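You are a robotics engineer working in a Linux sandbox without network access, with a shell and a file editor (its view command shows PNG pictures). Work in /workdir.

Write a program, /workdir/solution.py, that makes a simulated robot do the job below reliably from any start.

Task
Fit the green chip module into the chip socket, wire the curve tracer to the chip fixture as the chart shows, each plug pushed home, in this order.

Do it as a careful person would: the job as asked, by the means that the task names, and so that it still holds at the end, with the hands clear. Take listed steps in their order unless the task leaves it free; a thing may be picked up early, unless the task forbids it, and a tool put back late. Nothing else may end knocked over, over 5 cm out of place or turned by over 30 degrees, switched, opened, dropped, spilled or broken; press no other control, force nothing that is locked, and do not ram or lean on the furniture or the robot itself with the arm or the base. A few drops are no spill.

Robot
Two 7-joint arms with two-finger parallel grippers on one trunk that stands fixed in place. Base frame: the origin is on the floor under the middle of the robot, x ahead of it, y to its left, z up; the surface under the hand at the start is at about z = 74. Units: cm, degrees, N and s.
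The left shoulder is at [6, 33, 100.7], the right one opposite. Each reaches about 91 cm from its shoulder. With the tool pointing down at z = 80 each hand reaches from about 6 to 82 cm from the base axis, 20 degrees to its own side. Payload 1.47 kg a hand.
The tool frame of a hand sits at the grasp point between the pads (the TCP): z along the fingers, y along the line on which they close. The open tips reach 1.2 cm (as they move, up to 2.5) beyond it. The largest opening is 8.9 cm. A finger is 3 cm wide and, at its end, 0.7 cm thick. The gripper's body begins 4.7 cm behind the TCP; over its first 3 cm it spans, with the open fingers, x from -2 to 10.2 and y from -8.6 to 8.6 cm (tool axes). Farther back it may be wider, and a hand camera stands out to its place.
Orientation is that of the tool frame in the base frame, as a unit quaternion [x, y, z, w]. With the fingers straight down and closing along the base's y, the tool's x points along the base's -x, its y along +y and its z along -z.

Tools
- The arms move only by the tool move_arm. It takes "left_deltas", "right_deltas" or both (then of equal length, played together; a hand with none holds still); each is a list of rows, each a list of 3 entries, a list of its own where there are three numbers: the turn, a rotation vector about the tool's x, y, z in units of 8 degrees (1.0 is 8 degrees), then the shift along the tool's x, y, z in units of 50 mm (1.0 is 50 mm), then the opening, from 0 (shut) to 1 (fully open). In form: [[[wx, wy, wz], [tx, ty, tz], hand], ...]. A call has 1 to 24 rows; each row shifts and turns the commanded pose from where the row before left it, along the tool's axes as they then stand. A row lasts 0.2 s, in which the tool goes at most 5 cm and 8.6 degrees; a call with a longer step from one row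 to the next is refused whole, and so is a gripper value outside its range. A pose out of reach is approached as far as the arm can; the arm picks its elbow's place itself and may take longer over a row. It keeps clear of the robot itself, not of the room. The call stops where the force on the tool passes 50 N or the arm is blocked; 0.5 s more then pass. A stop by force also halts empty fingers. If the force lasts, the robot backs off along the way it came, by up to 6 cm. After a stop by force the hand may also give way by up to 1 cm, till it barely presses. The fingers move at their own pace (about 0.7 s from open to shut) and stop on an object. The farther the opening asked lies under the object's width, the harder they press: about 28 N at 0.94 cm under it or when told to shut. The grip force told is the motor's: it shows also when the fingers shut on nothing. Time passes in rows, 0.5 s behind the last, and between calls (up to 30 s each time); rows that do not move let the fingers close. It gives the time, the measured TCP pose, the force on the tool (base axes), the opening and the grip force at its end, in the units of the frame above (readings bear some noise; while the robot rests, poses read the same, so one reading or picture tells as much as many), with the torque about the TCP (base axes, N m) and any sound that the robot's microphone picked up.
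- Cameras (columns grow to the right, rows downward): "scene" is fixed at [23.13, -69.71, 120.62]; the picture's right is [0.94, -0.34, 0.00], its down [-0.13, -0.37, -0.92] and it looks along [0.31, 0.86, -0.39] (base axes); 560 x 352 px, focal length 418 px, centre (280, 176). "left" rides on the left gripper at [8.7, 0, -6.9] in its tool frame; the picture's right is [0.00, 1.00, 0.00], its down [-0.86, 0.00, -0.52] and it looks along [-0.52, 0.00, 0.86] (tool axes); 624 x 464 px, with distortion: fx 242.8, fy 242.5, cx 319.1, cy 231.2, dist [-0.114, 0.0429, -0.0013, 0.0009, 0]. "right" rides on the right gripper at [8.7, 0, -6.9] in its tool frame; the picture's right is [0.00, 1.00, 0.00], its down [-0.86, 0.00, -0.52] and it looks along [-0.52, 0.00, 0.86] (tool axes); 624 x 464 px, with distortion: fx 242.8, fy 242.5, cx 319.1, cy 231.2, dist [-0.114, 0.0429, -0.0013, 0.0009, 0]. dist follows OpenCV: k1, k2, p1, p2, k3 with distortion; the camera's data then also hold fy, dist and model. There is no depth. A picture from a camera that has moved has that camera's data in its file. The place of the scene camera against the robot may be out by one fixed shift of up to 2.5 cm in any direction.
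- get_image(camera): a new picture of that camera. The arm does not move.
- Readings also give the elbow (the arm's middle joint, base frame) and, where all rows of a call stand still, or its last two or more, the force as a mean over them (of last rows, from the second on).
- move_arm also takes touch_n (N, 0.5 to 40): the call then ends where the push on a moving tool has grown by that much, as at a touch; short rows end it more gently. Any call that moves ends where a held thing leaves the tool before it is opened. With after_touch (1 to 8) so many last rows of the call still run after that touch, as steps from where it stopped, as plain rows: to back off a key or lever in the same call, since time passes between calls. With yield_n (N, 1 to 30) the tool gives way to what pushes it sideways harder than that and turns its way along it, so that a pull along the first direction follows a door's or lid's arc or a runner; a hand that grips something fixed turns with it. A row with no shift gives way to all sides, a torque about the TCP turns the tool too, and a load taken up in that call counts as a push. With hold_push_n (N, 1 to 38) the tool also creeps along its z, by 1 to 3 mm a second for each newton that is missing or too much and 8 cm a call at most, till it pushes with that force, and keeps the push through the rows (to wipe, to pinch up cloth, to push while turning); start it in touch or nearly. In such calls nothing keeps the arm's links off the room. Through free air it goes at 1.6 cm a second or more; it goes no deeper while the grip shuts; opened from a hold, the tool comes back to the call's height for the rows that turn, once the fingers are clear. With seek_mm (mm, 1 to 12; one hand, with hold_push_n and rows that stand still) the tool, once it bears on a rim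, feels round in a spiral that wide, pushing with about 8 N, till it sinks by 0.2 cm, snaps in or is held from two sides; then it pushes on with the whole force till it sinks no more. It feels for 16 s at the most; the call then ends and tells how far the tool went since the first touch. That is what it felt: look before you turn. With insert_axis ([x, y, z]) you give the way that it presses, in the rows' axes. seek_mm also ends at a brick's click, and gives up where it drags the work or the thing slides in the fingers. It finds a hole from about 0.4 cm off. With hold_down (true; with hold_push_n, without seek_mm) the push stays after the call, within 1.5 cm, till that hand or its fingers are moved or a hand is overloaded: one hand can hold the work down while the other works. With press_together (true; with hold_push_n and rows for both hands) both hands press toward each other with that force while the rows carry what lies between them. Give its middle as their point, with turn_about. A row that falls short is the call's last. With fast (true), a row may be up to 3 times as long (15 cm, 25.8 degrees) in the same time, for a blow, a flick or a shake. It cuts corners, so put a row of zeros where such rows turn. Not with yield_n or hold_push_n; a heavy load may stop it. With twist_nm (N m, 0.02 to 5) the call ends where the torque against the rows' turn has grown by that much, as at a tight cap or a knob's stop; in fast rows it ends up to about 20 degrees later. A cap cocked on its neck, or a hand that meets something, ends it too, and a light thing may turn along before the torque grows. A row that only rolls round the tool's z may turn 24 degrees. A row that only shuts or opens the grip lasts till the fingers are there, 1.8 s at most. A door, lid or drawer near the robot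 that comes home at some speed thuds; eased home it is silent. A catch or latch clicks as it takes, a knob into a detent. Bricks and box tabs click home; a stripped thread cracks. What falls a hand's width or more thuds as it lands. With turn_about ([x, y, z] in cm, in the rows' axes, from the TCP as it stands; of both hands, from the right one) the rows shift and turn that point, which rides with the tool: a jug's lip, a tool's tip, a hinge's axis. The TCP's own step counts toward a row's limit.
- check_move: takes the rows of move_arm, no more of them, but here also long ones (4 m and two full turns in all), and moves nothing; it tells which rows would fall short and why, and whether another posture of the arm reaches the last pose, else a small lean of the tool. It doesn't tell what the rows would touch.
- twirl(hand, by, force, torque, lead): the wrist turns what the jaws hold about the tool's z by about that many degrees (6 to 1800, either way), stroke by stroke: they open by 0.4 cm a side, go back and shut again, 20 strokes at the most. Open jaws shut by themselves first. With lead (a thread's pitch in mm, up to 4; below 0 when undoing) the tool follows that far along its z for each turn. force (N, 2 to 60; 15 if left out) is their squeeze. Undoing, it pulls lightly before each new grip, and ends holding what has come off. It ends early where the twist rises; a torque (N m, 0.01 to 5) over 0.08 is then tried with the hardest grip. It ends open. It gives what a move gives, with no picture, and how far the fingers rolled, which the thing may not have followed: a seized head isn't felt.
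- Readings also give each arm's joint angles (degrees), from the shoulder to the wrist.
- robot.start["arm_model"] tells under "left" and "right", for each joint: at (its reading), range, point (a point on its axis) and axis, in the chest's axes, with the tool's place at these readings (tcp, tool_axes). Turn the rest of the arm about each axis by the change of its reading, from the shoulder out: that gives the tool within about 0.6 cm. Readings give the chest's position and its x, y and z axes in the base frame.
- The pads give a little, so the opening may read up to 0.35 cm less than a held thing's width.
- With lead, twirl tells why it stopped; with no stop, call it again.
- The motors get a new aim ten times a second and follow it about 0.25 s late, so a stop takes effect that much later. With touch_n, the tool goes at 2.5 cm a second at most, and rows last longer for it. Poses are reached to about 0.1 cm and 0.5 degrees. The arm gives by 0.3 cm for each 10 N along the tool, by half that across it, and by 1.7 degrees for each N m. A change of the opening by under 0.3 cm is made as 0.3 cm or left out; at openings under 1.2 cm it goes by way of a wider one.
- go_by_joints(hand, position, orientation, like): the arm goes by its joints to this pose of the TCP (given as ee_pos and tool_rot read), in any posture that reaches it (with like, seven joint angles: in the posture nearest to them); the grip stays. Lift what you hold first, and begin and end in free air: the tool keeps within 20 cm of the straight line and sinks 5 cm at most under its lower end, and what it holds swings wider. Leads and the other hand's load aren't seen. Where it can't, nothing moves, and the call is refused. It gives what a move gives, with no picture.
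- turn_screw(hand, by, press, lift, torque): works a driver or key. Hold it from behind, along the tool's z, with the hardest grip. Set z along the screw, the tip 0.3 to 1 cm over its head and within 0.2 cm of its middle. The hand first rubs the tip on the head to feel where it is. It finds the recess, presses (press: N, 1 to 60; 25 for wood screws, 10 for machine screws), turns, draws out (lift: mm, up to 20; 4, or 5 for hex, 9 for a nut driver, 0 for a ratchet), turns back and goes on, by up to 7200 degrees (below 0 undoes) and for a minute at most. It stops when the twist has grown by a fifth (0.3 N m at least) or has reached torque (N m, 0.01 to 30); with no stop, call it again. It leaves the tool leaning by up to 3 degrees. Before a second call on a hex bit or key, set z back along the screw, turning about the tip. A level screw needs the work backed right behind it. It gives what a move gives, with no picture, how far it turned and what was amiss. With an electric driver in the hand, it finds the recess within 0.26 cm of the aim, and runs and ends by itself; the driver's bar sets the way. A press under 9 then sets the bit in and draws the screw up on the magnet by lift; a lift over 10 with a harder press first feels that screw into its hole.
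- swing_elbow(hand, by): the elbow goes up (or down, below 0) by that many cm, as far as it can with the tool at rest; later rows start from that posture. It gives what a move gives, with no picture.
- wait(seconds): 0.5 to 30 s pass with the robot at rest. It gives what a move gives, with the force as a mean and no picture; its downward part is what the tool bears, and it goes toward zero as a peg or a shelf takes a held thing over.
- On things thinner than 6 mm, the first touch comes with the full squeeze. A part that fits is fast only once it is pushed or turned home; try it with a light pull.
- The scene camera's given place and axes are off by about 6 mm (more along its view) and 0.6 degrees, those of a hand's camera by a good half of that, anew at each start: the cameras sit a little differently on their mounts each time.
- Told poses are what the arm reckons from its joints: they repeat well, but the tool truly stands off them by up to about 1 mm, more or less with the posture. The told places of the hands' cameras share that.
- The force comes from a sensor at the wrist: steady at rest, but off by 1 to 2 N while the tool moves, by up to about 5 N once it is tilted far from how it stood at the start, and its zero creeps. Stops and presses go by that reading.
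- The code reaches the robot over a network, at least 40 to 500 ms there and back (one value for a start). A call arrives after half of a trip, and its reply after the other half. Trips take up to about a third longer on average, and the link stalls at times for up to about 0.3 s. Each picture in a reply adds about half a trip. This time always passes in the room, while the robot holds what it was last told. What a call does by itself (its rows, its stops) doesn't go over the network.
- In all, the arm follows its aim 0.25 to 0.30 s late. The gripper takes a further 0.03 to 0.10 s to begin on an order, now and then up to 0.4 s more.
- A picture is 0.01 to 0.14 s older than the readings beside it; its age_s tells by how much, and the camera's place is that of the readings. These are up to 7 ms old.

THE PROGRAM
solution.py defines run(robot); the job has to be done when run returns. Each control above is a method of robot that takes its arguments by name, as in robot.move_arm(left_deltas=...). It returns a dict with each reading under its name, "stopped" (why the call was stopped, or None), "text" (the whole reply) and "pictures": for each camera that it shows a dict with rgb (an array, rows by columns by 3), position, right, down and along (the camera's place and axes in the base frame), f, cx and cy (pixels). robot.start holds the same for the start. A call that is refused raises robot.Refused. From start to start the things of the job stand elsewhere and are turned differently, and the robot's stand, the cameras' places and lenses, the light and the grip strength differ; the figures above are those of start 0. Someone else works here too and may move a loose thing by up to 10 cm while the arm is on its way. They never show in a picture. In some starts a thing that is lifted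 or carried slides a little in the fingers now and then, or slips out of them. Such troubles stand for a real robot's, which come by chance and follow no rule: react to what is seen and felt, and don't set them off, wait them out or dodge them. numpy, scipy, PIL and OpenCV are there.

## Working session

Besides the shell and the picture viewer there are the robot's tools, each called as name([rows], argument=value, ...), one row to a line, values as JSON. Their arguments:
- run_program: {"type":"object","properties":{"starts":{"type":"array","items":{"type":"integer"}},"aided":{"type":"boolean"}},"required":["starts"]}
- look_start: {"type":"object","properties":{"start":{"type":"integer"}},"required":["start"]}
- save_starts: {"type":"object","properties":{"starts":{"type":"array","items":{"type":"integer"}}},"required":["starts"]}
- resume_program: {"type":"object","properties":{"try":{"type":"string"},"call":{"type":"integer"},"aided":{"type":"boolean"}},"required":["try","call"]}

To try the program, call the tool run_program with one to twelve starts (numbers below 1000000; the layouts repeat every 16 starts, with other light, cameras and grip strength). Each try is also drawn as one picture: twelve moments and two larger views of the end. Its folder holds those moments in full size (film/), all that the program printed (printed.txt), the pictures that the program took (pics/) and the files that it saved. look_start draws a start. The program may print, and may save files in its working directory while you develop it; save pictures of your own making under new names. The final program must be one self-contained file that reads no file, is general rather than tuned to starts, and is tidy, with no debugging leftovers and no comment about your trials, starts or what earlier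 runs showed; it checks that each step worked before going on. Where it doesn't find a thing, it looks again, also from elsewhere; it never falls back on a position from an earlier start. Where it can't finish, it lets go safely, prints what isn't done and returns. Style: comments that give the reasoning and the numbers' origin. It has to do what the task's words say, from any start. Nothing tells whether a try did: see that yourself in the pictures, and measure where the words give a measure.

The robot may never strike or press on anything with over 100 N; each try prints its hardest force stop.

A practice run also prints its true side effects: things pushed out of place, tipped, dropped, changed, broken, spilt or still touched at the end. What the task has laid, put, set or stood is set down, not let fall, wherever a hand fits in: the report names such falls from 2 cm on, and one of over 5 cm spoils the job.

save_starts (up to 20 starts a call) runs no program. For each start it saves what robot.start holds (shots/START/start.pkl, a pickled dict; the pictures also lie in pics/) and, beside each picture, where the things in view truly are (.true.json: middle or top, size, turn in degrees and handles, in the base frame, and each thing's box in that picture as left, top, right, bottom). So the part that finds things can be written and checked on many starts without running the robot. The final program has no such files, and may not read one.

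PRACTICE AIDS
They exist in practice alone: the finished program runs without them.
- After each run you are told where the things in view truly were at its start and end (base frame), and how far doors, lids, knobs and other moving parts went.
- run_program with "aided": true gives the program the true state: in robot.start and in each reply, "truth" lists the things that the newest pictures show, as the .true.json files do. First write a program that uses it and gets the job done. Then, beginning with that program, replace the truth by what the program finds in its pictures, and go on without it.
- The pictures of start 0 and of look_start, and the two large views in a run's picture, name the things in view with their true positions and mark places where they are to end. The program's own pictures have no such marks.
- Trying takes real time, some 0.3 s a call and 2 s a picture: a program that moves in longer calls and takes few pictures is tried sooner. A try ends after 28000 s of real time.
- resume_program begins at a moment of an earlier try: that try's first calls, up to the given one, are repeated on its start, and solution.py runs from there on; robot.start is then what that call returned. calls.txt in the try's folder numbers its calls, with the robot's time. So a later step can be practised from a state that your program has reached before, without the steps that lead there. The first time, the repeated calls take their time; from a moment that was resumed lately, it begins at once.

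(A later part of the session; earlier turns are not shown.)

```bash
cd /workdir; cat src/40_hand.py src/45_insertion.py
```

```text
# ---------------------------------------------------------------- a hand
FULL_OPENING = 8.89
# Two postures for a heading of 0. With the elbow out the last joint has room on the arm's own
# side; with the elbow forward the first joint has room to reach across.
ELBOW_OUT = [86.0, -51.0, -59.0, 138.5, -43.0, 78.0, -129.0]
ELBOW_FORWARD = [30.0, 15.0, 0.0, 105.0, 0.0, 65.0, -150.0]
SOFT, HARD = 20.0, 35.0  # N for each cm of push asked: the arm's stiffness lies between these


class Stuck(Exception):
    """A step could not be done."""


class Link:
    """The way to the robot. It keeps the latest readings and counts the snaps that were heard."""

    def __init__(self, robot):
        self.robot, self.readings, self.snaps = robot, dict(robot.start), 0

    def ask(self, control, **arguments):
        reply = getattr(self.robot, control)(**arguments)
        self.snaps += "snap" in reply["text"].partition("heard:")[2]
        return reply

    def do(self, control, **arguments):
        self.readings.update(self.ask(control, **arguments))


def finger_reach(opening):
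    """How far the tips stand beyond the TCP; they swing back as they open."""
    return float(np.interp(opening, [2.6, 4.0, 6.0, FULL_OPENING], [2.48, 2.39, 2.08, 1.2]))


def gripper_points(opening):
    """Points on the gripper's outline in the tool frame, measured on side views of it."""
    tip, pad = finger_reach(opening), opening / 2
    knuckle = np.array([5.2 + 0.42 * opening, -3.65 - 0.3 * opening])
    points = [(x, pad + y, z) for x in (-1.5, 0, 1.5)
              for y, z in ((0, tip), (0.7, tip), (1.35, tip - 1), (1.35, -1))]
    points += [(x, y, z) for x in (-0.8, 0.8) for y, z in np.linspace([pad + 1.35, -1.2], knuckle, 6)]
    points += [(x, y, -4.7) for x in (-2.3, 2.6) for y in (0, 2.6, 5.2)]  # the body
    points += [(-3.1, 5.2, -9), (3.3, 5.2, -9), (-5.7, 1.8, -7.8)]
    points += [(7.0, 2.2, -7.7), (9.6, 2.2, -6.0), (10.8, 2.2, -8.0)]  # the camera
    points = np.array(points)
    return np.r_[points, points * [1, -1, 1]]


class Hand:
    """One arm with its gripper and camera. A pose is (position, yaw, pitch, roll), see tool()."""

    def __init__(self, link, name):
        self.link, self.readings, self.name = link, link.readings, name
        self.side = 1 if name == "left" else -1
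        self.shoulder = np.array([6.0, 33.0 * self.side, 100.7])
        self.opening = min(self.width, FULL_OPENING)
        self.zero = np.zeros(3)  # what the force sensor reads while nothing touches
        self.mount = np.zeros(6)
        self.fingers = None  # where the shut fingers are in the picture

    @property
    def position(self):
        return np.array(self.readings[self.name + "_ee_pos"], float)

    @property
    def axes(self):
        return Rotation.from_quat(self.readings[self.name + "_tool_rot"]).as_matrix()

    @property
    def load(self):
        return self.readings[self.name + "_contact_force"] - self.zero

    def tare(self):
        self.zero = self.zero + self.load

    @property
    def width(self):
        return self.readings[self.name + "_gripper_width"]

    @property
    def last_joint(self):
        return self.readings[self.name + "_joint angles"][6]

    @property
    def angles(self):
        """Yaw, pitch and roll. The last joint reads about -150 at a yaw of 0, and counts turns."""
        yaw, roll, pitch = Rotation.from_matrix(self.axes @ DOWN).as_euler("ZXY", degrees=True)
        return np.array([self.side * wrap(self.side * yaw, self.last_joint + 150 - 180), -pitch, roll])

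    def lean(self, position):
        """How many degrees the hand has to lean toward its shoulder to get to a place with room to
        spare. Upright it reaches 73 cm at z = 80, less higher up, and a degree adds 0.4 cm."""
        stretch = np.hypot(*(position - self.shoulder)[:2]) + 0.25 * (position[2] - 80)
        return float(np.clip(3 * (stretch - 70), 0, 20))

    def path(self, poses, speed=4.5, swing=7.0):
        """(position, angles) from here through the poses, at most `speed` cm and `swing` degrees
        apart. A pose without angles keeps those before it. Turns keep off the last joint's stop."""
        path = [np.r_[self.position, self.angles]]
        for position, *angles in poses:
            if angles:
                angles = [self.side * wrap(self.side * angles[0], -50), *angles[1:], 0, 0][:3]
            goal = np.r_[position, angles or path[-1][3:]]
            change = goal - path[-1]
            count = np.ceil(max(np.linalg.norm(change[:3]) / speed, np.linalg.norm(change[3:]) / swing, 1))
            path += list(np.linspace(path[-1], goal, int(count) + 1)[1:])
        return [(pose[:3], pose[3:]) for pose in path]

    def rows(self, poses, *steps):
        path = [(position, tool(*angles)) for position, angles in self.path(poses, *steps)]
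        return [[(Rotation.from_matrix(axes.T @ next_axes).as_rotvec(degrees=True) / 8).tolist(),
                 (axes.T @ (there - here) / 5).tolist(), self.opening / FULL_OPENING]
                for (here, axes), (there, next_axes) in zip(path, path[1:])]

    def reaches(self, *poses):
        rows = self.rows(poses, 40, 40)[:24]
        return "fall short" not in self.link.ask("check_move", **{self.name + "_deltas": rows})["text"]

    def play(self, rows, **options):
        """Runs rows, 24 to a call. False if the robot stopped them."""
        for first in range(0, len(rows), 24):
            self.link.do("move_arm", **{self.name + "_deltas": rows[first:first + 24]}, **options)
            if self.readings["stopped"]:
                return False
        return True

    def move(self, *poses, speed=4.5, touch=None):
        """Goes through the poses, stopping at a push of `touch` newtons. True if it arrived."""
        options = {} if touch is None else {"touch_n": touch}
        return (self.play(self.rows(poses, speed), **options)
                and "out of reach" not in self.readings["text"])

    def shift(self, by, speed=4.5, touch=None):
        """Moves by this much without turning. It adds to whatever the arm is pushing with."""
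        return self.move((self.position + by,), speed=speed, touch=touch)

    def press(self, load):
        """From a touch, pushes on until the tool bears about this load."""
        for _ in range(10):
            lacking = load - self.load
            size = np.linalg.norm(lacking)
            if size < 4 or not self.shift(-lacking * min(1 / HARD, 0.6 / size), speed=0.3):
                break

    def feel_along(self, step):
        """A step that also gives way to the sideways load. The arm yields askew to a push, by half
        as much across it as along it, which would soon wedge a pin in its hole."""
        sideways = self.load - step * (self.load @ step) / (step @ step)
        return self.shift(step + np.clip(sideways / SOFT, -0.3, 0.3), speed=0.2)

    def hold(self, rows=1, **options):
        return self.play([[[0, 0, 0], [0, 0, 0], self.opening / FULL_OPENING]] * rows, **options)

    def grip(self, opening):
        self.opening = opening
        self.hold()

    def unwind(self, position, *angles, like=ELBOW_OUT):
        """Goes to a pose in free air by the joints, into a chosen posture. True if it could."""
        try:
            self.link.do("go_by_joints", hand=self.name, position=[float(v) for v in position], like=like,
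                         orientation=Rotation.from_matrix(tool(*angles)).as_quat().tolist())
        except self.link.robot.Refused:
            return False
        return True

    def look(self):
        view = View(self.link.ask("get_image", camera=self.name)["pictures"][self.name], self.mount)
        if self.fingers is not None:
            self.mask(view)
        return view

    def mask(self, view):
        # At the fingers a centimetre is 22 pixels; below row 385 come the knuckles and the body.
        wider = np.ones((7, 7 + 2 * round(12 * self.width)), np.uint8)
        view.clear = 1 - cv2.dilate(self.fingers, wider).astype(np.float32)
        view.clear[385:] = 0


# ---------------------------------------------------------------- pushing a plug home
GRIP_BACK = 0.6  # the TCP behind the barrel's middle: the pads then stop 0.6 short of the panel
GRIP_ABOVE = 2.05  # and above its axis: the fingertips then reach 0.4 past it
PIN_TIP = 3.0  # the pin's tip ahead of the barrel's middle
PIN = 1.5
PLUG_OPENING = 2.2  # the open fingers still fit between plugs in neighbouring jacks


class Insertion:
    """A held plug on its way into a jack. Depths are those of the pin's tip past the panel.

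    Only the snap tells that it is home: a box may slide away under less than the plug needs.
    """

    def __init__(self, hand, box, index, below):
        self.hand, self.jack, self.ahead = hand, box.jack(index), heading(box.yaw)
        self.tip = np.array([-GRIP_BACK - PIN_TIP, 0, below])
        self.snaps = hand.link.snaps

    def shift_to(self, depth):
        return self.jack + depth * self.ahead - self.hand.position - self.hand.axes @ self.tip

    @property
    def depth(self):
        return -self.shift_to(0) @ self.ahead

    @property
    def push(self):
        return -self.hand.load @ self.ahead

    @property
    def home(self):
        return self.hand.link.snaps > self.snaps

    def enter(self, angles):
        """Brings the pin into the mouth of the jack, by feel if need be. True if it is in."""
        ready = self.jack - 2.4 * self.ahead - tool(*angles) @ self.tip
        if not self.hand.move((ready + 4 * UP, *angles), (ready,), speed=2):
            return False
        # Short steps, all forward, take up the joints' play and leave the aim within a millimetre.
        for stand_off in (-1.4, -0.6):
            self.hand.shift(self.shift_to(stand_off))
        self.hand.tare()
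        note("aim error", self.shift_to(self.depth))
        self.hand.shift(self.shift_to(0.55), speed=0.2, touch=4)
        note("touch at %.2f" % self.depth, self.shift_to(self.depth), self.hand.load)
        self.push_on(0.6, 6)
        if self.depth < 0.5 and not self.home:
            self.hand.hold(4, hold_push_n=8, seek_mm=5, insert_axis=[-1, 0, 0])
            note("seek to %.2f" % self.depth, self.shift_to(self.depth))
        return self.depth >= 0.5

    def push_on(self, deepest, hardest):
        """Pushes in short steps until the snap, this depth or this force."""
        for _ in range(16):
            if self.home or self.depth > deepest or self.push > hardest:
                return
            if not self.hand.feel_along(0.3 * self.ahead):
                return

    def finish(self):
        """Lets go of a plug that is home or holds fast, and draws out any other."""
        note("home", self.home, "depth %.2f" % self.depth, self.hand.load, self.shift_to(self.depth))
        for _ in range(12):
            if self.home or self.push < -12:
                break
            if self.depth < -0.3:
                self.hand.shift(min(-2.4 - self.depth, 0) * self.ahead)
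                return
            self.hand.feel_along(-0.5 * self.ahead)
        # Easing off by too little is safer than by too much: a plug may pull out at 5 N.
        self.hand.shift(self.hand.load / HARD)
        self.hand.grip(PLUG_OPENING)
```

```bash
cd /workdir; sed -n 1,400p src/50_job.py
```

```text
# ---------------------------------------------------------------- the job
TRAVEL = 87.0  # TCP height at which the fingertips clear the boxes and the fitted module
CORD = 49.0
TUG = 6.0  # N: more than a lead drags with, less than moves a box


class Grasp:
    """A way to take hold: the fingers are to come to rest within `widths`, `along` centimetres
    behind the thing's middle. A `square` grasp is exact enough to fit the thing as it is held."""

    def __init__(self, cost, position, angles, opening, widths, square=False, along=0.0):
        self.cost, self.position, self.angles = cost, position, angles
        self.opening, self.widths, self.square, self.along = opening, widths, square, along
        self.twist = 0.0  # the hand's heading against the thing's

    def held_by(self, hand):
        return hand.opening == 0 and self.widths[0] <= hand.width <= self.widths[1]


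class Job:
    def __init__(self, robot):
        link = Link(robot)
        self.hands = self.left, self.right = Hand(link, "left"), Hand(link, "right")
        self.boxes = self.tracer, self.fixture = make_boxes()
        self.wiring = None
        self.chip_fitted = False
        self.failed = []  # grasps that came to nothing, so that they are not simply repeated
        self.phantoms = []  # what looked like a plug from afar and was none

    # ------------------------------------------------------------ getting about
    def hand_at(self, box):
        return self.left if box is self.tracer else self.right

    def box_at(self, hand):
        return self.tracer if hand is self.left else self.fixture

    def other(self, hand):
        return self.right if hand is self.left else self.left

    def make_way(self, hand, position):
        """Moves the other hand 30 cm aside of where this one is going."""
        other = self.other(hand)
        lacking = 30 - hand.side * (position[1] - other.position[1])
        if lacking > 1:
            aside = at_height(other.position - [0, hand.side * lacking, 0], max(other.position[2], 95))
            other.move((at_height(other.position, aside[2]),), (aside,))

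    def travel(self, hand, position, *angles, alone=True):
        """Up, across and down to a pose. True if the hand arrived."""
        if alone:
            self.make_way(hand, position)
        height = max(TRAVEL, position[2])
        poses = [(at_height(hand.position, TRAVEL),)] if hand.position[2] < TRAVEL - 1 else []
        poses += [(at_height(position, height), *angles)]
        poses += [(position,)] if position[2] < height else []
        if hand.move(*poses):
            return True
        # Falling short without a stop means that this posture has run into a joint's end.
        return not hand.readings["stopped"] and height > 94 and hand.unwind(position, *angles)

    def lookout_place(self, hand, offset=(0, 0)):
        return self.box_at(hand).point(offset[0] - 11, offset[1] + 8 * hand.side, 25.5)

    def lookout(self, hand, offset=(0, 0)):
        """A picture from 32 cm above the hand's half of the table in front of the boxes."""
        position = self.lookout_place(hand, offset)
        hand.opening = min(hand.opening, PLUG_OPENING)
        if np.linalg.norm(hand.position - position) > 1.5 or np.abs(hand.angles).max() > 3:
            self.travel(hand, position, 0)
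        return hand.look()

    def limber(self, hand, *poses):
        """Changes the arm's posture, high up, unless it can follow these poses as it stands."""
        for like in (ELBOW_OUT, ELBOW_FORWARD):
            if hand.reaches(*poses):
                return
            note("limber", like[0], hand.readings[hand.name + "_joint angles"])
            self.travel(hand, self.lookout_place(hand), 0)
            hand.unwind(self.lookout_place(hand), 0, like=like)

    def table_view(self, view, height=AXIS):
        return TopView(view, self.boxes, at_height(view.origin + [8, 0, 0], height), (48, 64))

    def search(self, hand):
        """Pictures from ever more places, for as long as the caller wants another."""
        other = self.other(hand)
        for viewer, offset in ((hand, (0, 0)), (hand, (3, 17 * hand.side)), (hand, (-4, -18 * hand.side)),
                               (other, (0, 0)), (hand, (14, 19 * hand.side)), (hand, (-8, 8 * hand.side)),
                               (other, (3, 17 * other.side)), (other, (14, 19 * other.side))):
            yield self.lookout(viewer, offset)

    def hover(self, hand, pose, yaw, height, lift=0.0):
        """A fine top view of a thing from just above, where the fingers do not yet hide it."""
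        self.travel(hand, at_height(pose, TRAVEL + lift) + lift / 4 * heading(yaw), yaw)
        return TopView(hand.look(), self.boxes, at_height(pose, height), (28, 28), 0.06)

    def clearance(self, position, angles, opening):
        """How far the gripper would stay from the boxes, the chart and what has been fitted."""
        points = position + gripper_points(opening) @ tool(*angles).T
        gaps = [box.distance(points) for box in self.boxes]
        # The chart's foot is 12.5 cm behind the tracer's face, and it leans away.
        gaps.append(12.0 + 0.5 * (points[:, 2] - TABLE) - self.tracer.local(points)[:, 0])
        if self.chip_fitted:
            module = np.abs(self.fixture.local(points) - [SOCKET_BACK, 0, 0])
            gaps.append((module - [2.2, 1.8, self.fixture.height + 2]).max(1))
        for box in self.boxes:
            for index in box.plugged:
                column = np.abs(box.local(points) - [-2.3, box.offsets[index], 0])
                gaps.append((column - [2.3, 0.7, JACK_HEIGHT + 0.7]).max(1))
        return np.min(gaps)

    # ------------------------------------------------------------ finding the boxes
    def get_bearings(self):
        """Finds both boxes, calibrates both hand cameras on them and reads the chart."""
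        for hand, y in ((self.right, -14.0), (self.left, 26.0)):
            hand.grip(0)
            hand.unwind([36.0, y, 96.0], 0, 35)
        faces = {box: self.locate(self.hand_at(box), box) for box in self.boxes}
        for x, y, z in ((-6, -8, 33), (-3, -16, 31), (-9, 0, 35), (0, -10, 29)):
            self.travel(self.right, self.fixture.point(x, y, z), 0, 45)
            self.wiring = read_chart(self.right.look(), faces[self.fixture], self.fixture)
            if self.wiring:
                print("Chart:", ", ".join(f"{c} to jack {j + 1}" for c, j in self.wiring))
                return
        raise Stuck("the chart could not be read")

    def locate(self, hand, box):
        """Finds a box and calibrates the hand's camera. Returns a near view of the box's face."""
        start = hand.position
        for offset in ((0, 0, 0), (4, -12, 0), (4, 10, 0), (10, 0, -3), (-4, 0, 4)):
            if any(offset):
                self.travel(hand, start + offset, 0, 35)
            views, tip = [hand.look()], hand.position + hand.axes @ FINGERTIP
            box.pose = search_box(views[0], box)
            if box.pose is None:
                continue
            for x, y, z, pitch in ((-8.5, 0, 14, 35), (-7.5, 5, 13, 0), (-11, 8, 25.5, 0)):
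                self.travel(hand, box.point(x, y * hand.side, z), 0, pitch)
                views.append(hand.look())
            hand.fingers, tip_pixel = finger_outline(views)
            for view in views:
                hand.mask(view)
            miss = calibrate(views, box, tip, tip_pixel)
            note(box.name, box.pose, "mount", hand.mount[:3], np.degrees(hand.mount[3:]), "miss", miss)
            if miss < 0.5 and len(find_rings(views[1], box)) == len(box.offsets):
                return views[1]
            hand.mount[:] = 0
        raise Stuck(f"the {box.name} was not found")

    def find_again(self, box):
        """Searches anew for a box that is no longer where it was seen."""
        hand, before = self.hand_at(box), box.pose
        self.travel(hand, box.point(-20, 0, 22), 0, 35)
        view = hand.look()
        if len(box.free) >= 3 and not relocate_box(view, box):
            box.pose = search_box(view, box)
            if box.pose is None or not relocate_box(view, box):
                box.pose = before
        note("find again", box.name, box.pose - before)

    # ------------------------------------------------------------ handling in general
    def choose(self, grasps):
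        """The cheapest grasp that has room, or None."""
        def cost(grasp):
            return grasp.cost + 1.5 * sum(np.linalg.norm(grasp.position - old.position) < 0.6
                                          and abs(wrap(grasp.angles[0] - old.angles[0])) < 20
                                          for old in self.failed)

        for grasp in sorted(grasps, key=cost):
            if self.clearance(grasp.position, grasp.angles, grasp.opening) > 0.3:
                return grasp
        return None

    def take(self, hand, grasp):
        """Goes down and shuts the fingers. True if they hold something of the expected width."""
        hand.opening = grasp.opening
        if self.travel(hand, grasp.position + 2.4 * UP, *grasp.angles):
            hand.shift(grasp.position + 1.6 * UP - hand.position)
            hand.shift(grasp.position - hand.position, speed=0.4, touch=4)
        short = np.linalg.norm(hand.position - grasp.position)
        note("take", grasp.position, grasp.angles, "short %.2f" % short)
        if short < 0.45:
            if hand.readings["stopped"]:
                hand.shift(0.1 * UP)  # off whatever lies under a fingertip
            hand.grip(0)
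            if grasp.held_by(hand):
                grasp.square &= hand.position[2] - grasp.position[2] < 0.25
                grasp.position = hand.position
                return True
            hand.grip(grasp.opening)
        self.failed.append(grasp)
        return False

    def set_down(self, hand, grasp, position, *angles):
        """Carries what the hand holds to a place on the table, low if there is room, and lets go.
        A cord that holds it back ends the way early."""
        low = grasp.position[2]
        for height in (low + 3.5, max(TRAVEL - 1, hand.position[2])):
            poses = (at_height(hand.position, height),), (at_height(position, height), *angles)
            if min(self.clearance(*pose, 1.2) for pose in hand.path(poses, 1.5)) > 0.25:
                break
        self.make_way(hand, position)
        hand.move(*poses, touch=TUG)
        for _ in range(10):
            if self.clearance(at_height(hand.position, low), hand.angles, grasp.opening) > 0.2:
                break
            hand.shift(-2 * heading(self.tracer.yaw), touch=TUG)
        hand.shift((low + 1.2 - hand.position[2]) * UP)
        hand.shift((low - 0.1 - hand.position[2]) * UP, speed=0.4, touch=3)
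        hand.grip(grasp.opening)

    def free_spot(self, top, pose, hand, beyond=-np.inf, anchor=None):
        """The nearest bare place for a plug, pointing outward: off the boxes and the table's edge,
        not shaded (see shaded()) and within its cord's length of the anchor."""
        poses = spread([*pose[:2], 90 * hand.side], np.arange(-30, 30.1, 1.2), [0])
        points = np.c_[poses[:, :2], np.full(len(poses), AXIS)]
        bulky = cv2.morphologyEx((1 - top.bare) * top.seen, cv2.MORPH_OPEN, disc(0.8 / top.patch.step))
        cost = np.linalg.norm(poses[:, :2] - pose[:2], axis=1)
        cost += 400 * (1 - top.means(top.bare, block(-3, 3.5, -2.3, 2.3, 0.2), poses))
        cost += 40 * (1 - top.means(top.bare, block(-6, 6, -4.5, 4.5, 0.4), poses))
        cost += 100 * top.means(bulky, block(-14, -4, -2, 2, 0.4), poses)  # plugs that its cord would cover
        cost += 100 * (np.min([box.distance(points) for box in self.boxes], 0) < 7.5)
        cost += 100 * (np.abs(self.tracer.local(points)[:, 0] + 14) > 10)  # the table ends at -27
        cost += 40 * self.shaded(hand, points, beyond + 1.5)
        if anchor is not None:
            cost += 10 * np.maximum(np.linalg.norm(points - anchor, axis=1) - (CORD - 3), 0)
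        return poses[np.argmin(cost)]

    def shaded(self, hand, points, beyond):
        """Whether cords may come to hang over these places. They hang inward of `beyond` (along
        the hand's box, outward) and have come down to the table within 18 cm of its face."""
        local = self.box_at(hand).local(points)
        return (hand.side * local[..., 1] < beyond) & (local[..., 0] > -18)

    def rake(self, hand, parts):
        """Draws a thing away from a box with the shut fingers. Of its parts, [(point, radius)], they
        hook the first behind which they fit; failing that they drag one from above."""
        def gap(point):
            return min(box.distance(point) for box in self.boxes)

        for point, radius in sorted(parts, key=lambda part: gap(part[0]) < 1.4 + 2 * part[1]):
            out = np.array([gap(point + 0.1 * axis) - gap(point) for axis in np.eye(3)]) * [1, 1, 0]
            out /= np.linalg.norm(out) + 1e-9
            # The lowest edge of the slanted fingertips comes down between box and thing.
            behind = min(1.1 + radius, gap(point) - 1.5)
            edge = at_height(point - behind * out, TABLE + 0.08)
            for roll in range(20, 46, 5):
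                angles = (bearing(out) - 90 * hand.side, 0, -roll * hand.side)
                position = edge - tool(*angles) @ [0, 0.7 * hand.side, finger_reach(0)]
                if 0.6 < gap(point) < 5.5 and self.clearance(position, angles, 0) > 0.2:
                    note("rake", point, "gap", gap(point), radius, angles)
                    hand.opening = 0
                    self.travel(hand, position + 2 * UP, *angles)
                    if not hand.shift(position - hand.position, speed=0.4, touch=3):
                        hand.shift(0.1 * UP)
                    hand.shift(out * (6.4 - gap(edge + UP)), speed=0.5, touch=12)
                    hand.shift(1.5 * UP - 0.5 * out)
                    return True
        return False

    @contextmanager
    def held_down(self, box, spots, force):
        """Meanwhile the other hand bears on the box's top, at the first of these spots (behind the
        face, toward that hand) that it can reach. It leans away, to leave room and to gain reach."""
        hand = self.other(self.hand_at(box))
        lookout, hand.opening = self.lookout_place(hand), 0
        self.travel(hand, lookout, 0, alone=False)
        hand.unwind(lookout, 0, like=ELBOW_FORWARD)
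        spots = [box.point(back, hand.side * min(near, box.length / 2 - 1.3), box.height) for back, near in spots]
        for spot, share in product(spots, (0, 0.5, 1)):
            angles = (180 + (1 - share) * (box.yaw - 80 * hand.side) + share * bearing(spot - hand.shoulder), -50)
            place = spot - tool(*angles) @ [-1.5, 0, finger_reach(0)]  # the tips' lower edge touches
            poses = (lookout, *angles), (place + 6 * UP,), (place + 1.2 * UP,)
            if hand.reaches(*poses, (place - 1.5 * UP + 1.5 * heading(box.yaw),)):
                if hand.move(*poses):
                    hand.tare()
                    hand.shift(place - 0.5 * UP - hand.position, speed=0.3, touch=4)
                    hand.press(force * UP)
                break
        note("held down", box.local(hand.position + hand.axes @ [-1.5, 0, 2.48]), hand.angles, hand.load)
        try:
            yield hand
        finally:
            hand.move((hand.position + 6 * UP,), (lookout,), (lookout, 0))
            hand.unwind(lookout, 0)

    # ------------------------------------------------------------ the chip module
    def chip_grasps(self, top, pose, lean):
        """Ways to take the module. If the hand has to lean at the socket, it leans so here too."""
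        floor, clutter = top.patch.middle[2] - CHIP[2] / 2, 1 - top.bare
        outline = block(-2.2, 2.2, -1.6, 1.6, 9)[[0, 1, 3, 2]] @ turn("z", pose[2]).T[:2] + at_height(pose, 0)
        cv2.fillConvexPoly(clutter, np.round(top.patch.cell(outline)).astype(np.int32), 0)
        for twist in range(0, 360, 15):
            square = floor < TABLE + 1 and twist % (180 if lean else 90) == 0
            angles = (pose[2] + twist, lean * square, 0)
            width = np.abs(heading(twist)[:2]) @ CHIP[1::-1]
            # The tips stay 0.8 above the module's foot, to clear the socket's rim (and any cord).
            tips = at_height(pose, floor + 0.8 + 1.2 * np.sin(np.radians(angles[1])))
            touched = top.means(clutter, both_sides(-1.5, 1.5, width / 2 + 0.3, width / 2 + 1.4),
                                [*pose[:2], angles[0]])[0]
            cost = (2 * (not square) + (twist % 90 != 0) + 0.5 * (twist % 180 != 0) + 4 * touched
                    + abs(wrap(-angles[0], -10) - 80) / 150)
            yield Grasp(cost, tips - finger_reach(width) * tool(*angles)[:, 2], angles, width + 1.2,
                        (width - 0.3, width + 0.15) if square else (1.3, 4.5), square)

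    def socket_view(self):
        place = self.fixture.point(SOCKET_BACK, 0, 21)
        self.travel(self.right, place, self.fixture.yaw, self.right.lean(place))
        return self.right.look()

    def fit_chip(self):
        hand, fixture = self.right, self.fixture
        self.chip_fitted, pressed = False, False
        for _ in range(8):
            view = self.socket_view()
            if pressed and chip_in_socket(view, fixture):
                self.chip_fitted = True
                return
            top, pose = chip_on_fixture(view, fixture)
            if pose is not None:
                self.take_chip_down(hand, top, pose)
                continue
            socket = find_socket(view, fixture)
            if socket is None:
                self.find_again(fixture)
                socket = fixture.point(SOCKET_BACK, 0, 0)
            pressed = self.fetch_chip(hand, at_height(socket, TABLE + fixture.height))
        raise Stuck("the chip module would not go into its socket")

    def take_chip_down(self, hand, top, pose):
        """Puts a module that has come to lie on the fixture back on the table, to be taken afresh."""
        grasp = self.choose(self.chip_grasps(top, pose, 0))
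        spot = self.free_spot(self.table_view(self.lookout(hand)), self.fixture.point(-10, -14, 0), hand)
        note("chip on fixture", pose, spot)
        if grasp is not None and self.take(hand, grasp):
            hand.shift(2 * UP)
            grasp.position -= self.fixture.height * UP
            self.set_down(hand, grasp, spot, -60)

    def fetch_chip(self, hand, socket):
        """One try at bringing the module from the table into the socket. True if it went down."""
        middle, lean = TABLE + CHIP[2] / 2, hand.lean(socket + 4.5 * UP)
        for view in self.search(hand):
            wide = self.table_view(view, middle)
            pose = find_chip(wide)
            if pose is not None:
                break
        else:
            raise Stuck("the chip module was not found")
        grasp = self.choose(self.chip_grasps(wide, pose, lean))
        yaw = grasp.angles[0] if grasp else -90
        above = at_height(pose, TRAVEL)
        self.limber(hand, (above, yaw), (at_height(pose, 77),), (above,),
                    (at_height(socket, TRAVEL), self.fixture.yaw - wrap(yaw - pose[2]) % 180, lean))
        top = self.hover(hand, pose, yaw, middle, 2)
        pose = find_chip(top)
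        note("chip", pose, "socket", self.fixture.local(socket), "lean", lean)
        if pose is None:
            return False
        grasp = self.choose(self.chip_grasps(top, pose, lean))
        if grasp is None:
            self.rake(hand, [(at_height(pose, middle), CHIP[1] / 2)])
        elif self.take(hand, grasp):
            if grasp.square:
                return self.seat_chip(hand, grasp, pose, socket)
            self.set_down(hand, grasp, self.free_spot(wide, pose, hand), -60)
        return False

    def seat_chip(self, hand, grasp, pose, socket):
        angles = (self.fixture.yaw - round(grasp.angles[0] - pose[2]) % 180, grasp.angles[1])
        # The fingers have centred the module between them, so only two of its offsets are left.
        held = (at_height(pose, TABLE) - hand.position) @ hand.axes * [1, 0, 1]
        seat = socket - tool(*angles) @ held
        hand.move((at_height(hand.position, seat[2] + 2),), (seat + 2 * UP, *angles), speed=3)
        if not grasp.held_by(hand):
            return False
        hand.move((seat + 1.3 * UP, *angles))
        hand.shift(seat + 0.9 * UP - hand.position)
        hand.tare()
        hand.shift(seat - 0.2 * UP - hand.position, speed=0.25, touch=3)
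        note("chip touch", hand.position - seat)
        if hand.position[2] > seat[2] + 0.2:
            hand.hold(4, hold_push_n=8, seek_mm=5, insert_axis=(-UP @ hand.axes).tolist())
            note("chip seek", hand.position - seat)
        if hand.position[2] > seat[2] + 0.35:
            hand.shift(2 * UP)
            self.set_down(hand, grasp, grasp.position, *grasp.angles)
            return False
        # Let go, then press it home with the shut fingertips on its top.
        hand.shift(hand.load / HARD)
        hand.grip(grasp.opening)
        hand.shift(2.5 * UP)
        hand.grip(0)
        hand.shift(-2.5 * UP, speed=0.3, touch=4)
        hand.press(25 * UP)
        top = (hand.position + gripper_points(0) @ hand.axes.T)[:, 2].min() - socket[2]
        note("chip pressed", top, hand.load)
        hand.shift(3 * UP)
        return top < CHIP[2] + 0.4  # on the rim it would stand 0.6 higher
```

```bash
cd /workdir; sed -n 401,800p src/50_job.py
```

```text
    # ------------------------------------------------------------ taking up a plug
    def clutter(self, top, colour, pose):
        """Maps of what is not this plug: cords and all, and things too thick to reach over."""
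        local = (top.patch.points - at_height(pose, 0)) @ turn("z", pose[2])
        own = (np.abs(local[..., 1]) < 0.85) & (np.abs(local[..., 0]) < 3.4)
        other = np.max([m * ~own if name in (colour, "black") else m for name, m in top.maps.items()], 0)
        other = cv2.morphologyEx((other > 0.55).astype(np.float32), cv2.MORPH_OPEN, np.ones((2, 2)))
        return other, cv2.morphologyEx(other, cv2.MORPH_OPEN, disc(0.8 / top.patch.step))

    def plug_grasps(self, hand, top, colour, pose):
        """All ways to pinch the plug: square on the barrel, awkwardly on it, by one of its thin ends
        or by its cord. The costs rank them; 1 is about a failed try or a detour by the table."""
        anything, thick = self.clutter(top, colour, pose)
        barrel, middle, ahead = (1.0, 1.35), at_height(pose, AXIS), heading(pose[2])

        def covered(values, points, at=pose):
            return top.means(values, points, at)[0]

        def awkward(yaw):  # headings near the last joint's end stop, or a long way round
            turned = wrap(hand.side * yaw, -50)
            return 10.0 * (not -12 < turned < 285) + 0.3 * (turned > 200)

        for opening in (PLUG_OPENING, 1.8):
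            edge, narrow = opening / 2 + 0.75, PLUG_OPENING - opening
            if covered(anything, block(-2.2, 1.4, -edge, edge)) < 0.01:
                yield Grasp(narrow + awkward(pose[2]), middle + GRIP_ABOVE * UP - GRIP_BACK * ahead,
                            (pose[2], 0, 0), opening, barrel, True, GRIP_BACK)
            for back in (GRIP_BACK, -0.3, 1.4, -1.2, 2.0, -2.0):
                pads = block(-back - 1.6, -back + 1.6, -edge, edge)
                cords = covered(anything, pads)
                across = covered(anything, block(-back - 1.6, -back + 1.6, -0.5, 0.5))
                mess = 2 * cords + 25 * across + 40 * covered(thick, pads)
                for roll, yaw in product((0, 6, -6, 12, -12), (pose[2], pose[2] + 180)):
                    # The lower tip stays just off the table, or off the cords that lie under it.
                    room = BARREL / 2 - (0.35 if cords > 0.01 else 0.1)
                    depth = room - (opening / 2 + 0.7) * abs(np.sin(np.radians(roll)))
                    reach = (finger_reach(opening) - max(depth, 0.15)) * tool(yaw, 0, roll)[:, 2]
                    cost = (1.2 + mess + awkward(yaw) + 0.2 * abs(back - GRIP_BACK) + abs(roll) / 30
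                            + 5 * max(0.15 - depth, 0) + 0.3 * (yaw != pose[2]) + narrow / 2)
                    yield Grasp(cost, middle - back * ahead - reach, (yaw, 0, roll), opening, barrel, False, back)
        # On a thin part the fingers open by 1.2 only, the least that the gripper goes to directly.
        low = TABLE + 0.05 + finger_reach(1.2)
        for back, aside, yaw in product((3.2, -3.2), (0, 0.3, -0.3), (pose[2], pose[2] + 180)):
            pads = block(-back - 1.6, -back + 1.6, aside - 1.35, aside + 1.35)
            beside = covered(thick, pads + [back, 0])  # a neighbour's bare pin doesn't show; its barrel does
            cost = (2.2 + 6 * covered(anything, pads) + 40 * covered(thick, pads) + 4 * beside
                    + awkward(yaw) + abs(aside) / 2)
            position = at_height(middle - back * ahead + aside * heading(pose[2] + 90), low)
            yield Grasp(cost, position, (yaw, 0, 0), 1.2, (0.1, 1.0), False, back)
        for count, spot in enumerate(follow_cord(top, colour, pose)[2:14], 5):
            mess = 25 * covered(self.clutter(top, colour, spot)[0], block(-1.7, 1.7, -1.5, 1.5), spot)
            for yaw in (spot[2], spot[2] + 180):
                yield Grasp(2.8 + count / 20 + mess + awkward(yaw), at_height(spot, low), (yaw, 0, 0), 1.5,
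                            (0.05, 0.6), False, count)

    def loose_plugs(self, top, colour, hand):
        """The plugs of a colour that are this hand's to fit, the outermost first."""
        plugs = [pose for pose in find_plugs(top, colour)
                 if all(np.hypot(*(pose - old)[:2]) > 0.7 for old in self.phantoms)]
        if all(colour not in box.plugged.values() for box in self.boxes):
            # Both ends are loose. They lie a cord apart, on either side of the gap between the boxes.
            plugs = [pose for pose in plugs if hand.side * (self.tracer.local(at_height(pose, 0))[1] + 17) > 0]
        return sorted(plugs, key=lambda pose: -hand.side * pose[1])

    def seek_plug(self, hand, colour):
        """A wide top view and the pose in it of the hand's plug of this colour."""
        for view in self.search(hand):
            wide = self.table_view(view)
            for pose in self.loose_plugs(wide, colour, hand):
                return wide, pose
        raise Stuck(f"no loose {colour} plug was found")

    def pick_plug(self, hand, colour, pose, then=()):
        """Takes the plug and returns the grasp. Where that can't be done it works the plug out of
        its corner, or tries to, and returns None. `then` are poses to be reached next."""
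        hand.opening = PLUG_OPENING
        yaw = pose[2] if -12 < wrap(hand.side * pose[2], -50) < 285 else pose[2] + 180
        above = at_height(pose, TRAVEL)
        self.limber(hand, (above, yaw), (at_height(pose, AXIS + GRIP_ABOVE),), (above,), *then)
        top = self.hover(hand, pose, yaw, AXIS)
        near = [p for p in find_plugs(top, colour) if np.hypot(*(p - pose)[:2]) < 2.5]
        note(colour, "wide", pose, "near", near)
        if not near:
            self.phantoms.append(pose)
            return None
        pose, point = near[0], at_height(near[0], AXIS)
        grasp = self.choose(self.plug_grasps(hand, top, colour, pose))
        note("grasp", None if grasp is None else vars(grasp))
        if grasp is None or (grasp.cost > 3.6 and min(box.distance(point) for box in self.boxes) < 5.5):
            parts = [(point - back * heading(pose[2]), BARREL / 2) for back in (0, 1, -1)]
            parts += [(at_height(spot, AXIS), 0.2) for spot in follow_cord(top, colour, pose)[1:8]]
            if self.rake(hand, parts) or grasp is None:
                return None
        grasp.twist = grasp.angles[0] - pose[2]
        if not self.take(hand, grasp):
            return None
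        if grasp.along < 4:
            return grasp
        # Drawn on by its cord, the plug slides to the free place where the cord was taken.
        self.failed.append(grasp)
        behind = at_height(grasp.position - point, 0)
        behind *= (grasp.along + 1) / np.linalg.norm(behind)
        hand.shift(1.5 * UP, touch=TUG)
        while self.clearance(hand.position + behind, grasp.angles, grasp.opening) < 1 and behind @ behind < 900:
            behind -= heading(self.fixture.yaw)
        hand.shift(behind, touch=TUG)
        hand.shift(-1.2 * UP, touch=3)
        hand.grip(grasp.opening)
        return None

    def lay_plug(self, hand, grasp, wide, colour, beyond):
        """Lays the held plug on a free place from where it can be taken squarely."""
        anchors = [box.jack(i) for box in self.boxes for i, c in box.plugged.items() if c == colour]
        spot = self.free_spot(wide, grasp.position, hand, beyond, *anchors[:1])
        note("lay", colour, self.box_at(hand).local(at_height(spot, 74)), "beyond", beyond)
        self.set_down(hand, grasp, at_height(spot, 0) - grasp.along * heading(spot[2]), spot[2] + grasp.twist)

    # ------------------------------------------------------------ a lead under the fixture
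    def free_leads(self):
        """A lead with a plug behind the line of the fixture's face runs under that box."""
        wide = self.table_view(self.lookout(self.right, (3, -17)))
        for colour in COLOURS:
            plugs = self.loose_plugs(wide, colour, self.right)
            if any(self.fixture.local(at_height(pose, 0))[0] > 0 for pose in plugs):
                self.free_lead(colour)

    def free_lead(self, colour):
        """Draws the lead's right end forward and outward until its cord has left the box. The feet
        are lower than a cord is thick, so where it is pinned the other hand tips the box back."""
        hand, box = self.right, self.fixture
        for _ in range(4):
            grasp = self.pick_plug(hand, colour, self.seek_plug(hand, colour)[1])
            if grasp is None:
                continue
            way = [box.point(-12, min(box.local(grasp.position)[1], -18), 6)]
            way += [box.point(-18 - more, -28 - more, 8) for more in (0, 2, 4)]
            hand.shift(2 * UP, touch=TUG)
            free = hand.move((way[0],), (way[1],), touch=3)
            for step in (1, 2):
                if free or not grasp.held_by(hand):
                    break
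                with self.tipped(box):
                    hand.move(*[(place,) for place in way[2 * step - 2:step + 1]], touch=TUG)
                    note("drawn", hand.load, box.local(hand.position))
                free = hand.move((way[step + 1],), touch=3)
            if grasp.held_by(hand):
                self.set_down(hand, grasp, box.point(-12, -22, 0), hand.angles[0])
                break
        relocate_box(self.lookout(hand), box)

    @contextmanager
    def tipped(self, box):
        """Bearing on the top right over the rear feet, a drag of 1.3 cm lifts the front as much.
        Half a centimetre more is asked for, which the arm gives."""
        with self.held_down(box, [(box.depth - 1, 11)], 25) as helper:
            helper.shift(1.8 * heading(box.yaw), speed=0.25)
            note("tipped", box.local(helper.position + helper.axes @ [-1.5, 0, 2.48]), helper.load)
            try:
                yield
            finally:
                helper.shift(-1.8 * heading(box.yaw), speed=0.2)

    # ------------------------------------------------------------ into the jacks
    def jack_angles(self, hand, box, index):
        """The hand is upright at a jack, or leans outward round the plug's axis to gain reach or to
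        leave room for the hand that may have to hold the box."""
        crowded = hand.side * box.offsets[index] < -4
        return box.yaw, 0, -hand.side * max(hand.lean(box.jack(index) + GRIP_ABOVE * UP), 10 * crowded)

    def sighting(self, hand, box, index, aside=5):
        """Where the hand looks at a jack from: a little aside, so that the fingers don't hide it."""
        return box.point(-7.5, box.offsets[index] + aside * hand.side, 12.5)

    def connect(self, box, index, colour):
        """Puts a plug of this colour into a jack."""
        hand, tugs = self.hand_at(box), 0
        for _ in range(TRIES):
            wide, pose = self.seek_plug(hand, colour)
            angles, sighting = self.jack_angles(hand, box, index), self.sighting(hand, box, index)
            home = box.jack(index) + tool(*angles) @ [PIN + GRIP_BACK - 1, 0, -GRIP_ABOVE]
            grasp = self.pick_plug(hand, colour, pose, [(sighting, box.yaw),
                                                        (home - 5 * heading(box.yaw), *angles), (home,)])
            if grasp is None:
                continue
            carried = sighted = snapped = False
            if grasp.square:
                self.make_way(hand, box.jack(index))
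                carried = hand.move((at_height(hand.position, sighting[2]),), (sighting, box.yaw), touch=TUG)
                tugs += not carried and grasp.held_by(hand)
                note("carried", carried, hand.load, hand.width)
            sighted = carried and self.sight(hand, box, index)
            if sighted and grasp.held_by(hand):
                pin = Insertion(hand, box, index, grasp.position[2] - AXIS)
                snapped = self.push_home(pin, box, index, pin.enter(self.jack_angles(hand, box, index)))
            if grasp.held_by(hand):
                beyond = max([hand.side * box.offsets[i] + 4.5 for i in box.plugged], default=-np.inf)
                self.lay_plug(hand, grasp, wide, colour, beyond)
            elif sighted:
                box.plugged[index] = colour
                self.inspect(box, [index], doubt=not snapped)
                if index in box.plugged:
                    return
            if carried and not sighted:
                self.find_again(box)
            if tugs == 2:
                tugs = 0
                self.free_lead(colour)
        raise Stuck(f"the {colour} plug would not go into the {box.name}")

    def sight(self, hand, box, index):
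        """Takes a fresh fix on the box, which may have been nudged since it was last seen."""
        before = box.pose.copy()
        found = relocate_box(hand.look(), box)
        if not found and hand.move((self.sighting(hand, box, index, -4),), touch=TUG):
            found = relocate_box(hand.look(), box)
        note("sighted", found, box.pose - before)
        return found

    def push_home(self, pin, box, index, entered):
        """Ends an insertion, see Insertion.finish(). True if the plug snapped home."""
        if entered:
            pin.push_on(PIN + 0.15, 30)  # any deeper without a snap, the box is sliding away
        if entered and not pin.home:
            note("sliding", pin.depth, pin.hand.load)
            # Held far from the jack's line, the box would only swing round the fingertips.
            line = -pin.hand.side * box.offsets[index]
            spots = [(8, line + 10), (5, line + 10), (4, line + 14), (4, box.length)]
            with self.held_down(box, spots, 30):
                pin.push_on(pin.depth + 0.8, 42)
                pin.finish()
        else:
            pin.finish()
        return pin.home

    def inspect(self, box, indices, doubt=False):
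        """Looks at plugs in their jacks. One that stands out, or is in doubt, is pushed again. A jack
        that is empty from two sides counts as free."""
        hand, seen = self.hand_at(box), {}
        for aside in (4, -4):
            self.travel(hand, box.point(-4, box.offsets[indices].mean() + aside * hand.side, 15), box.yaw)
            view, before = hand.look(), box.pose.copy()
            relocate_box(view, box)
            for index in indices:
                out = stand_out(view, box, index, box.plugged[index])
                note("inspect", box.name, index, box.plugged[index], out, box.pose - before)
                if out is not None:
                    seen[index] = min(out, seen.get(index, out))
            if len(seen) == len(indices) and max(seen.values()) < PROUD:
                break
        for index in indices:
            if index not in seen:
                del box.plugged[index]
            elif doubt or seen[index] >= PROUD:
                self.push_again(hand, box, index, seen[index])

    def push_again(self, hand, box, index, out):
        """Takes a plug where it stands in its jack and pushes it home."""
        angles, hand.opening = self.jack_angles(hand, box, index), PLUG_OPENING
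        axes = tool(*angles)
        place = box.jack(index) + axes @ [out - PIN + GRIP_BACK, 0, -GRIP_ABOVE]
        note("push again", index, out)
        self.travel(hand, place - 2.5 * axes[:, 2], *angles)
        hand.shift(place - 1.6 * axes[:, 2] - hand.position)
        if hand.shift(place - hand.position, speed=0.4, touch=4):
            hand.tare()
            hand.grip(0)
            self.push_home(Insertion(hand, box, index, GRIP_ABOVE), box, index, True)

    # ------------------------------------------------------------ the order of the leads
    def shade_limit(self, box, index, pose):
        """How far outward a cord will hang once the plug at this pose has been taken to this jack.
        Carried inward, a cord doubles back about half way."""
        side = self.hand_at(box).side
        jack, plug = side * box.offsets[index], side * box.local(at_height(pose, 0))[1]
        return max(jack, (jack + plug) / 2) + 4.5

    def in_the_way(self, box, index, colour, plugs):
        """The colours of those loose plugs that the cord of this one would come to hang over."""
        if colour not in plugs:
            return []
        limit = self.shade_limit(box, index, plugs[colour])
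        return [other for other, pose in plugs.items()
                if other != colour and self.shaded(self.hand_at(box), at_height(pose, 0), limit)]

    def survey(self, box):
        """A wide top view and the poses of the plugs, by colour, that are still to go into a box."""
        hand = self.hand_at(box)
        wide = self.table_view(self.lookout(hand))
        return wide, {colour: pose for colour in COLOURS if colour not in box.plugged.values()
                      for pose in self.loose_plugs(wide, colour, hand)[:1]}

    def wire_box(self, box, jacks, in_order):
        """Fills the jacks, {colour: index}, after moving aside the plugs that cords would cover."""
        hand, moves, given_up = self.hand_at(box), 0, []
        while todo := [c for c, index in jacks.items() if index not in box.plugged and c not in given_up]:
            wide, plugs = self.survey(box)
            covered = {colour: self.in_the_way(box, jacks[colour], colour, plugs) for colour in todo}
            colour = todo[0] if in_order else min(todo, key=lambda c: len(covered[c]) + 9 * (c not in plugs))
            note("next", colour, covered)
            if covered[colour] and moves < 4:
                moves, other = moves + 1, covered[colour][0]
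                before = todo[:todo.index(other)] if in_order and other in todo else [colour]
                beyond = max(self.shade_limit(box, jacks[c], plugs[c]) for c in before if c in plugs)
                grasp = self.pick_plug(hand, other, plugs[other])
                if grasp is not None:
                    self.lay_plug(hand, grasp, wide, other, beyond)
                continue
            try:
                self.connect(box, jacks[colour], colour)
            except Stuck as trouble:
                print("Trouble:", trouble)
                given_up.append(colour)
            moves, self.phantoms, self.failed = 0, [], []

    def missing(self):
        """What is still to be done, in words."""
        steps = [] if self.chip_fitted else ["the chip module into its socket"]
        return steps + [f"the {colour} lead into the {box.name}" for box in self.boxes
                        for colour in COLOURS if colour not in box.plugged.values()]

    def wire(self):
        """The tracer's ends come first: that gives each lead the slack to lay its other end aside.
        The connections are then completed in the order of the chart, and all are looked over."""
        self.free_leads()
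        for _ in range(ROUNDS):
            self.wire_box(self.tracer, {c: COLOURS.index(c) for c in COLOURS[::-1]}, in_order=False)
            self.wire_box(self.fixture, dict(self.wiring), in_order=True)
            for box in self.boxes:
                if box.plugged:
                    self.inspect(box, list(box.plugged))
            if not self.missing():
                break
        self.chip_fitted = chip_in_socket(self.socket_view(), self.fixture)

    def stand_clear(self):
        """Sets down whatever a hand still holds, and lifts both hands away."""
        for hand in self.hands:
            if hand.opening == 0 and hand.width > 0.15:
                hand.shift((AXIS + GRIP_ABOVE - hand.position[2]) * UP, speed=0.5, touch=3)
                hand.grip(hand.width + 1.0)
            if all(box.pose is not None for box in self.boxes):
                self.travel(hand, self.lookout_place(hand), 0)


TRIES, ROUNDS, PROUD = 7, 1, 9


def run(robot):
    job = Job(robot)
    try:
        job.get_bearings()
        job.fit_chip()
        job.wire()
    except (Stuck, robot.Refused) as trouble:
        print("Stopped:", trouble)
    job.stand_clear()
    print("Not done: " + "; ".join(job.missing()) if job.missing() else "Done.")
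```

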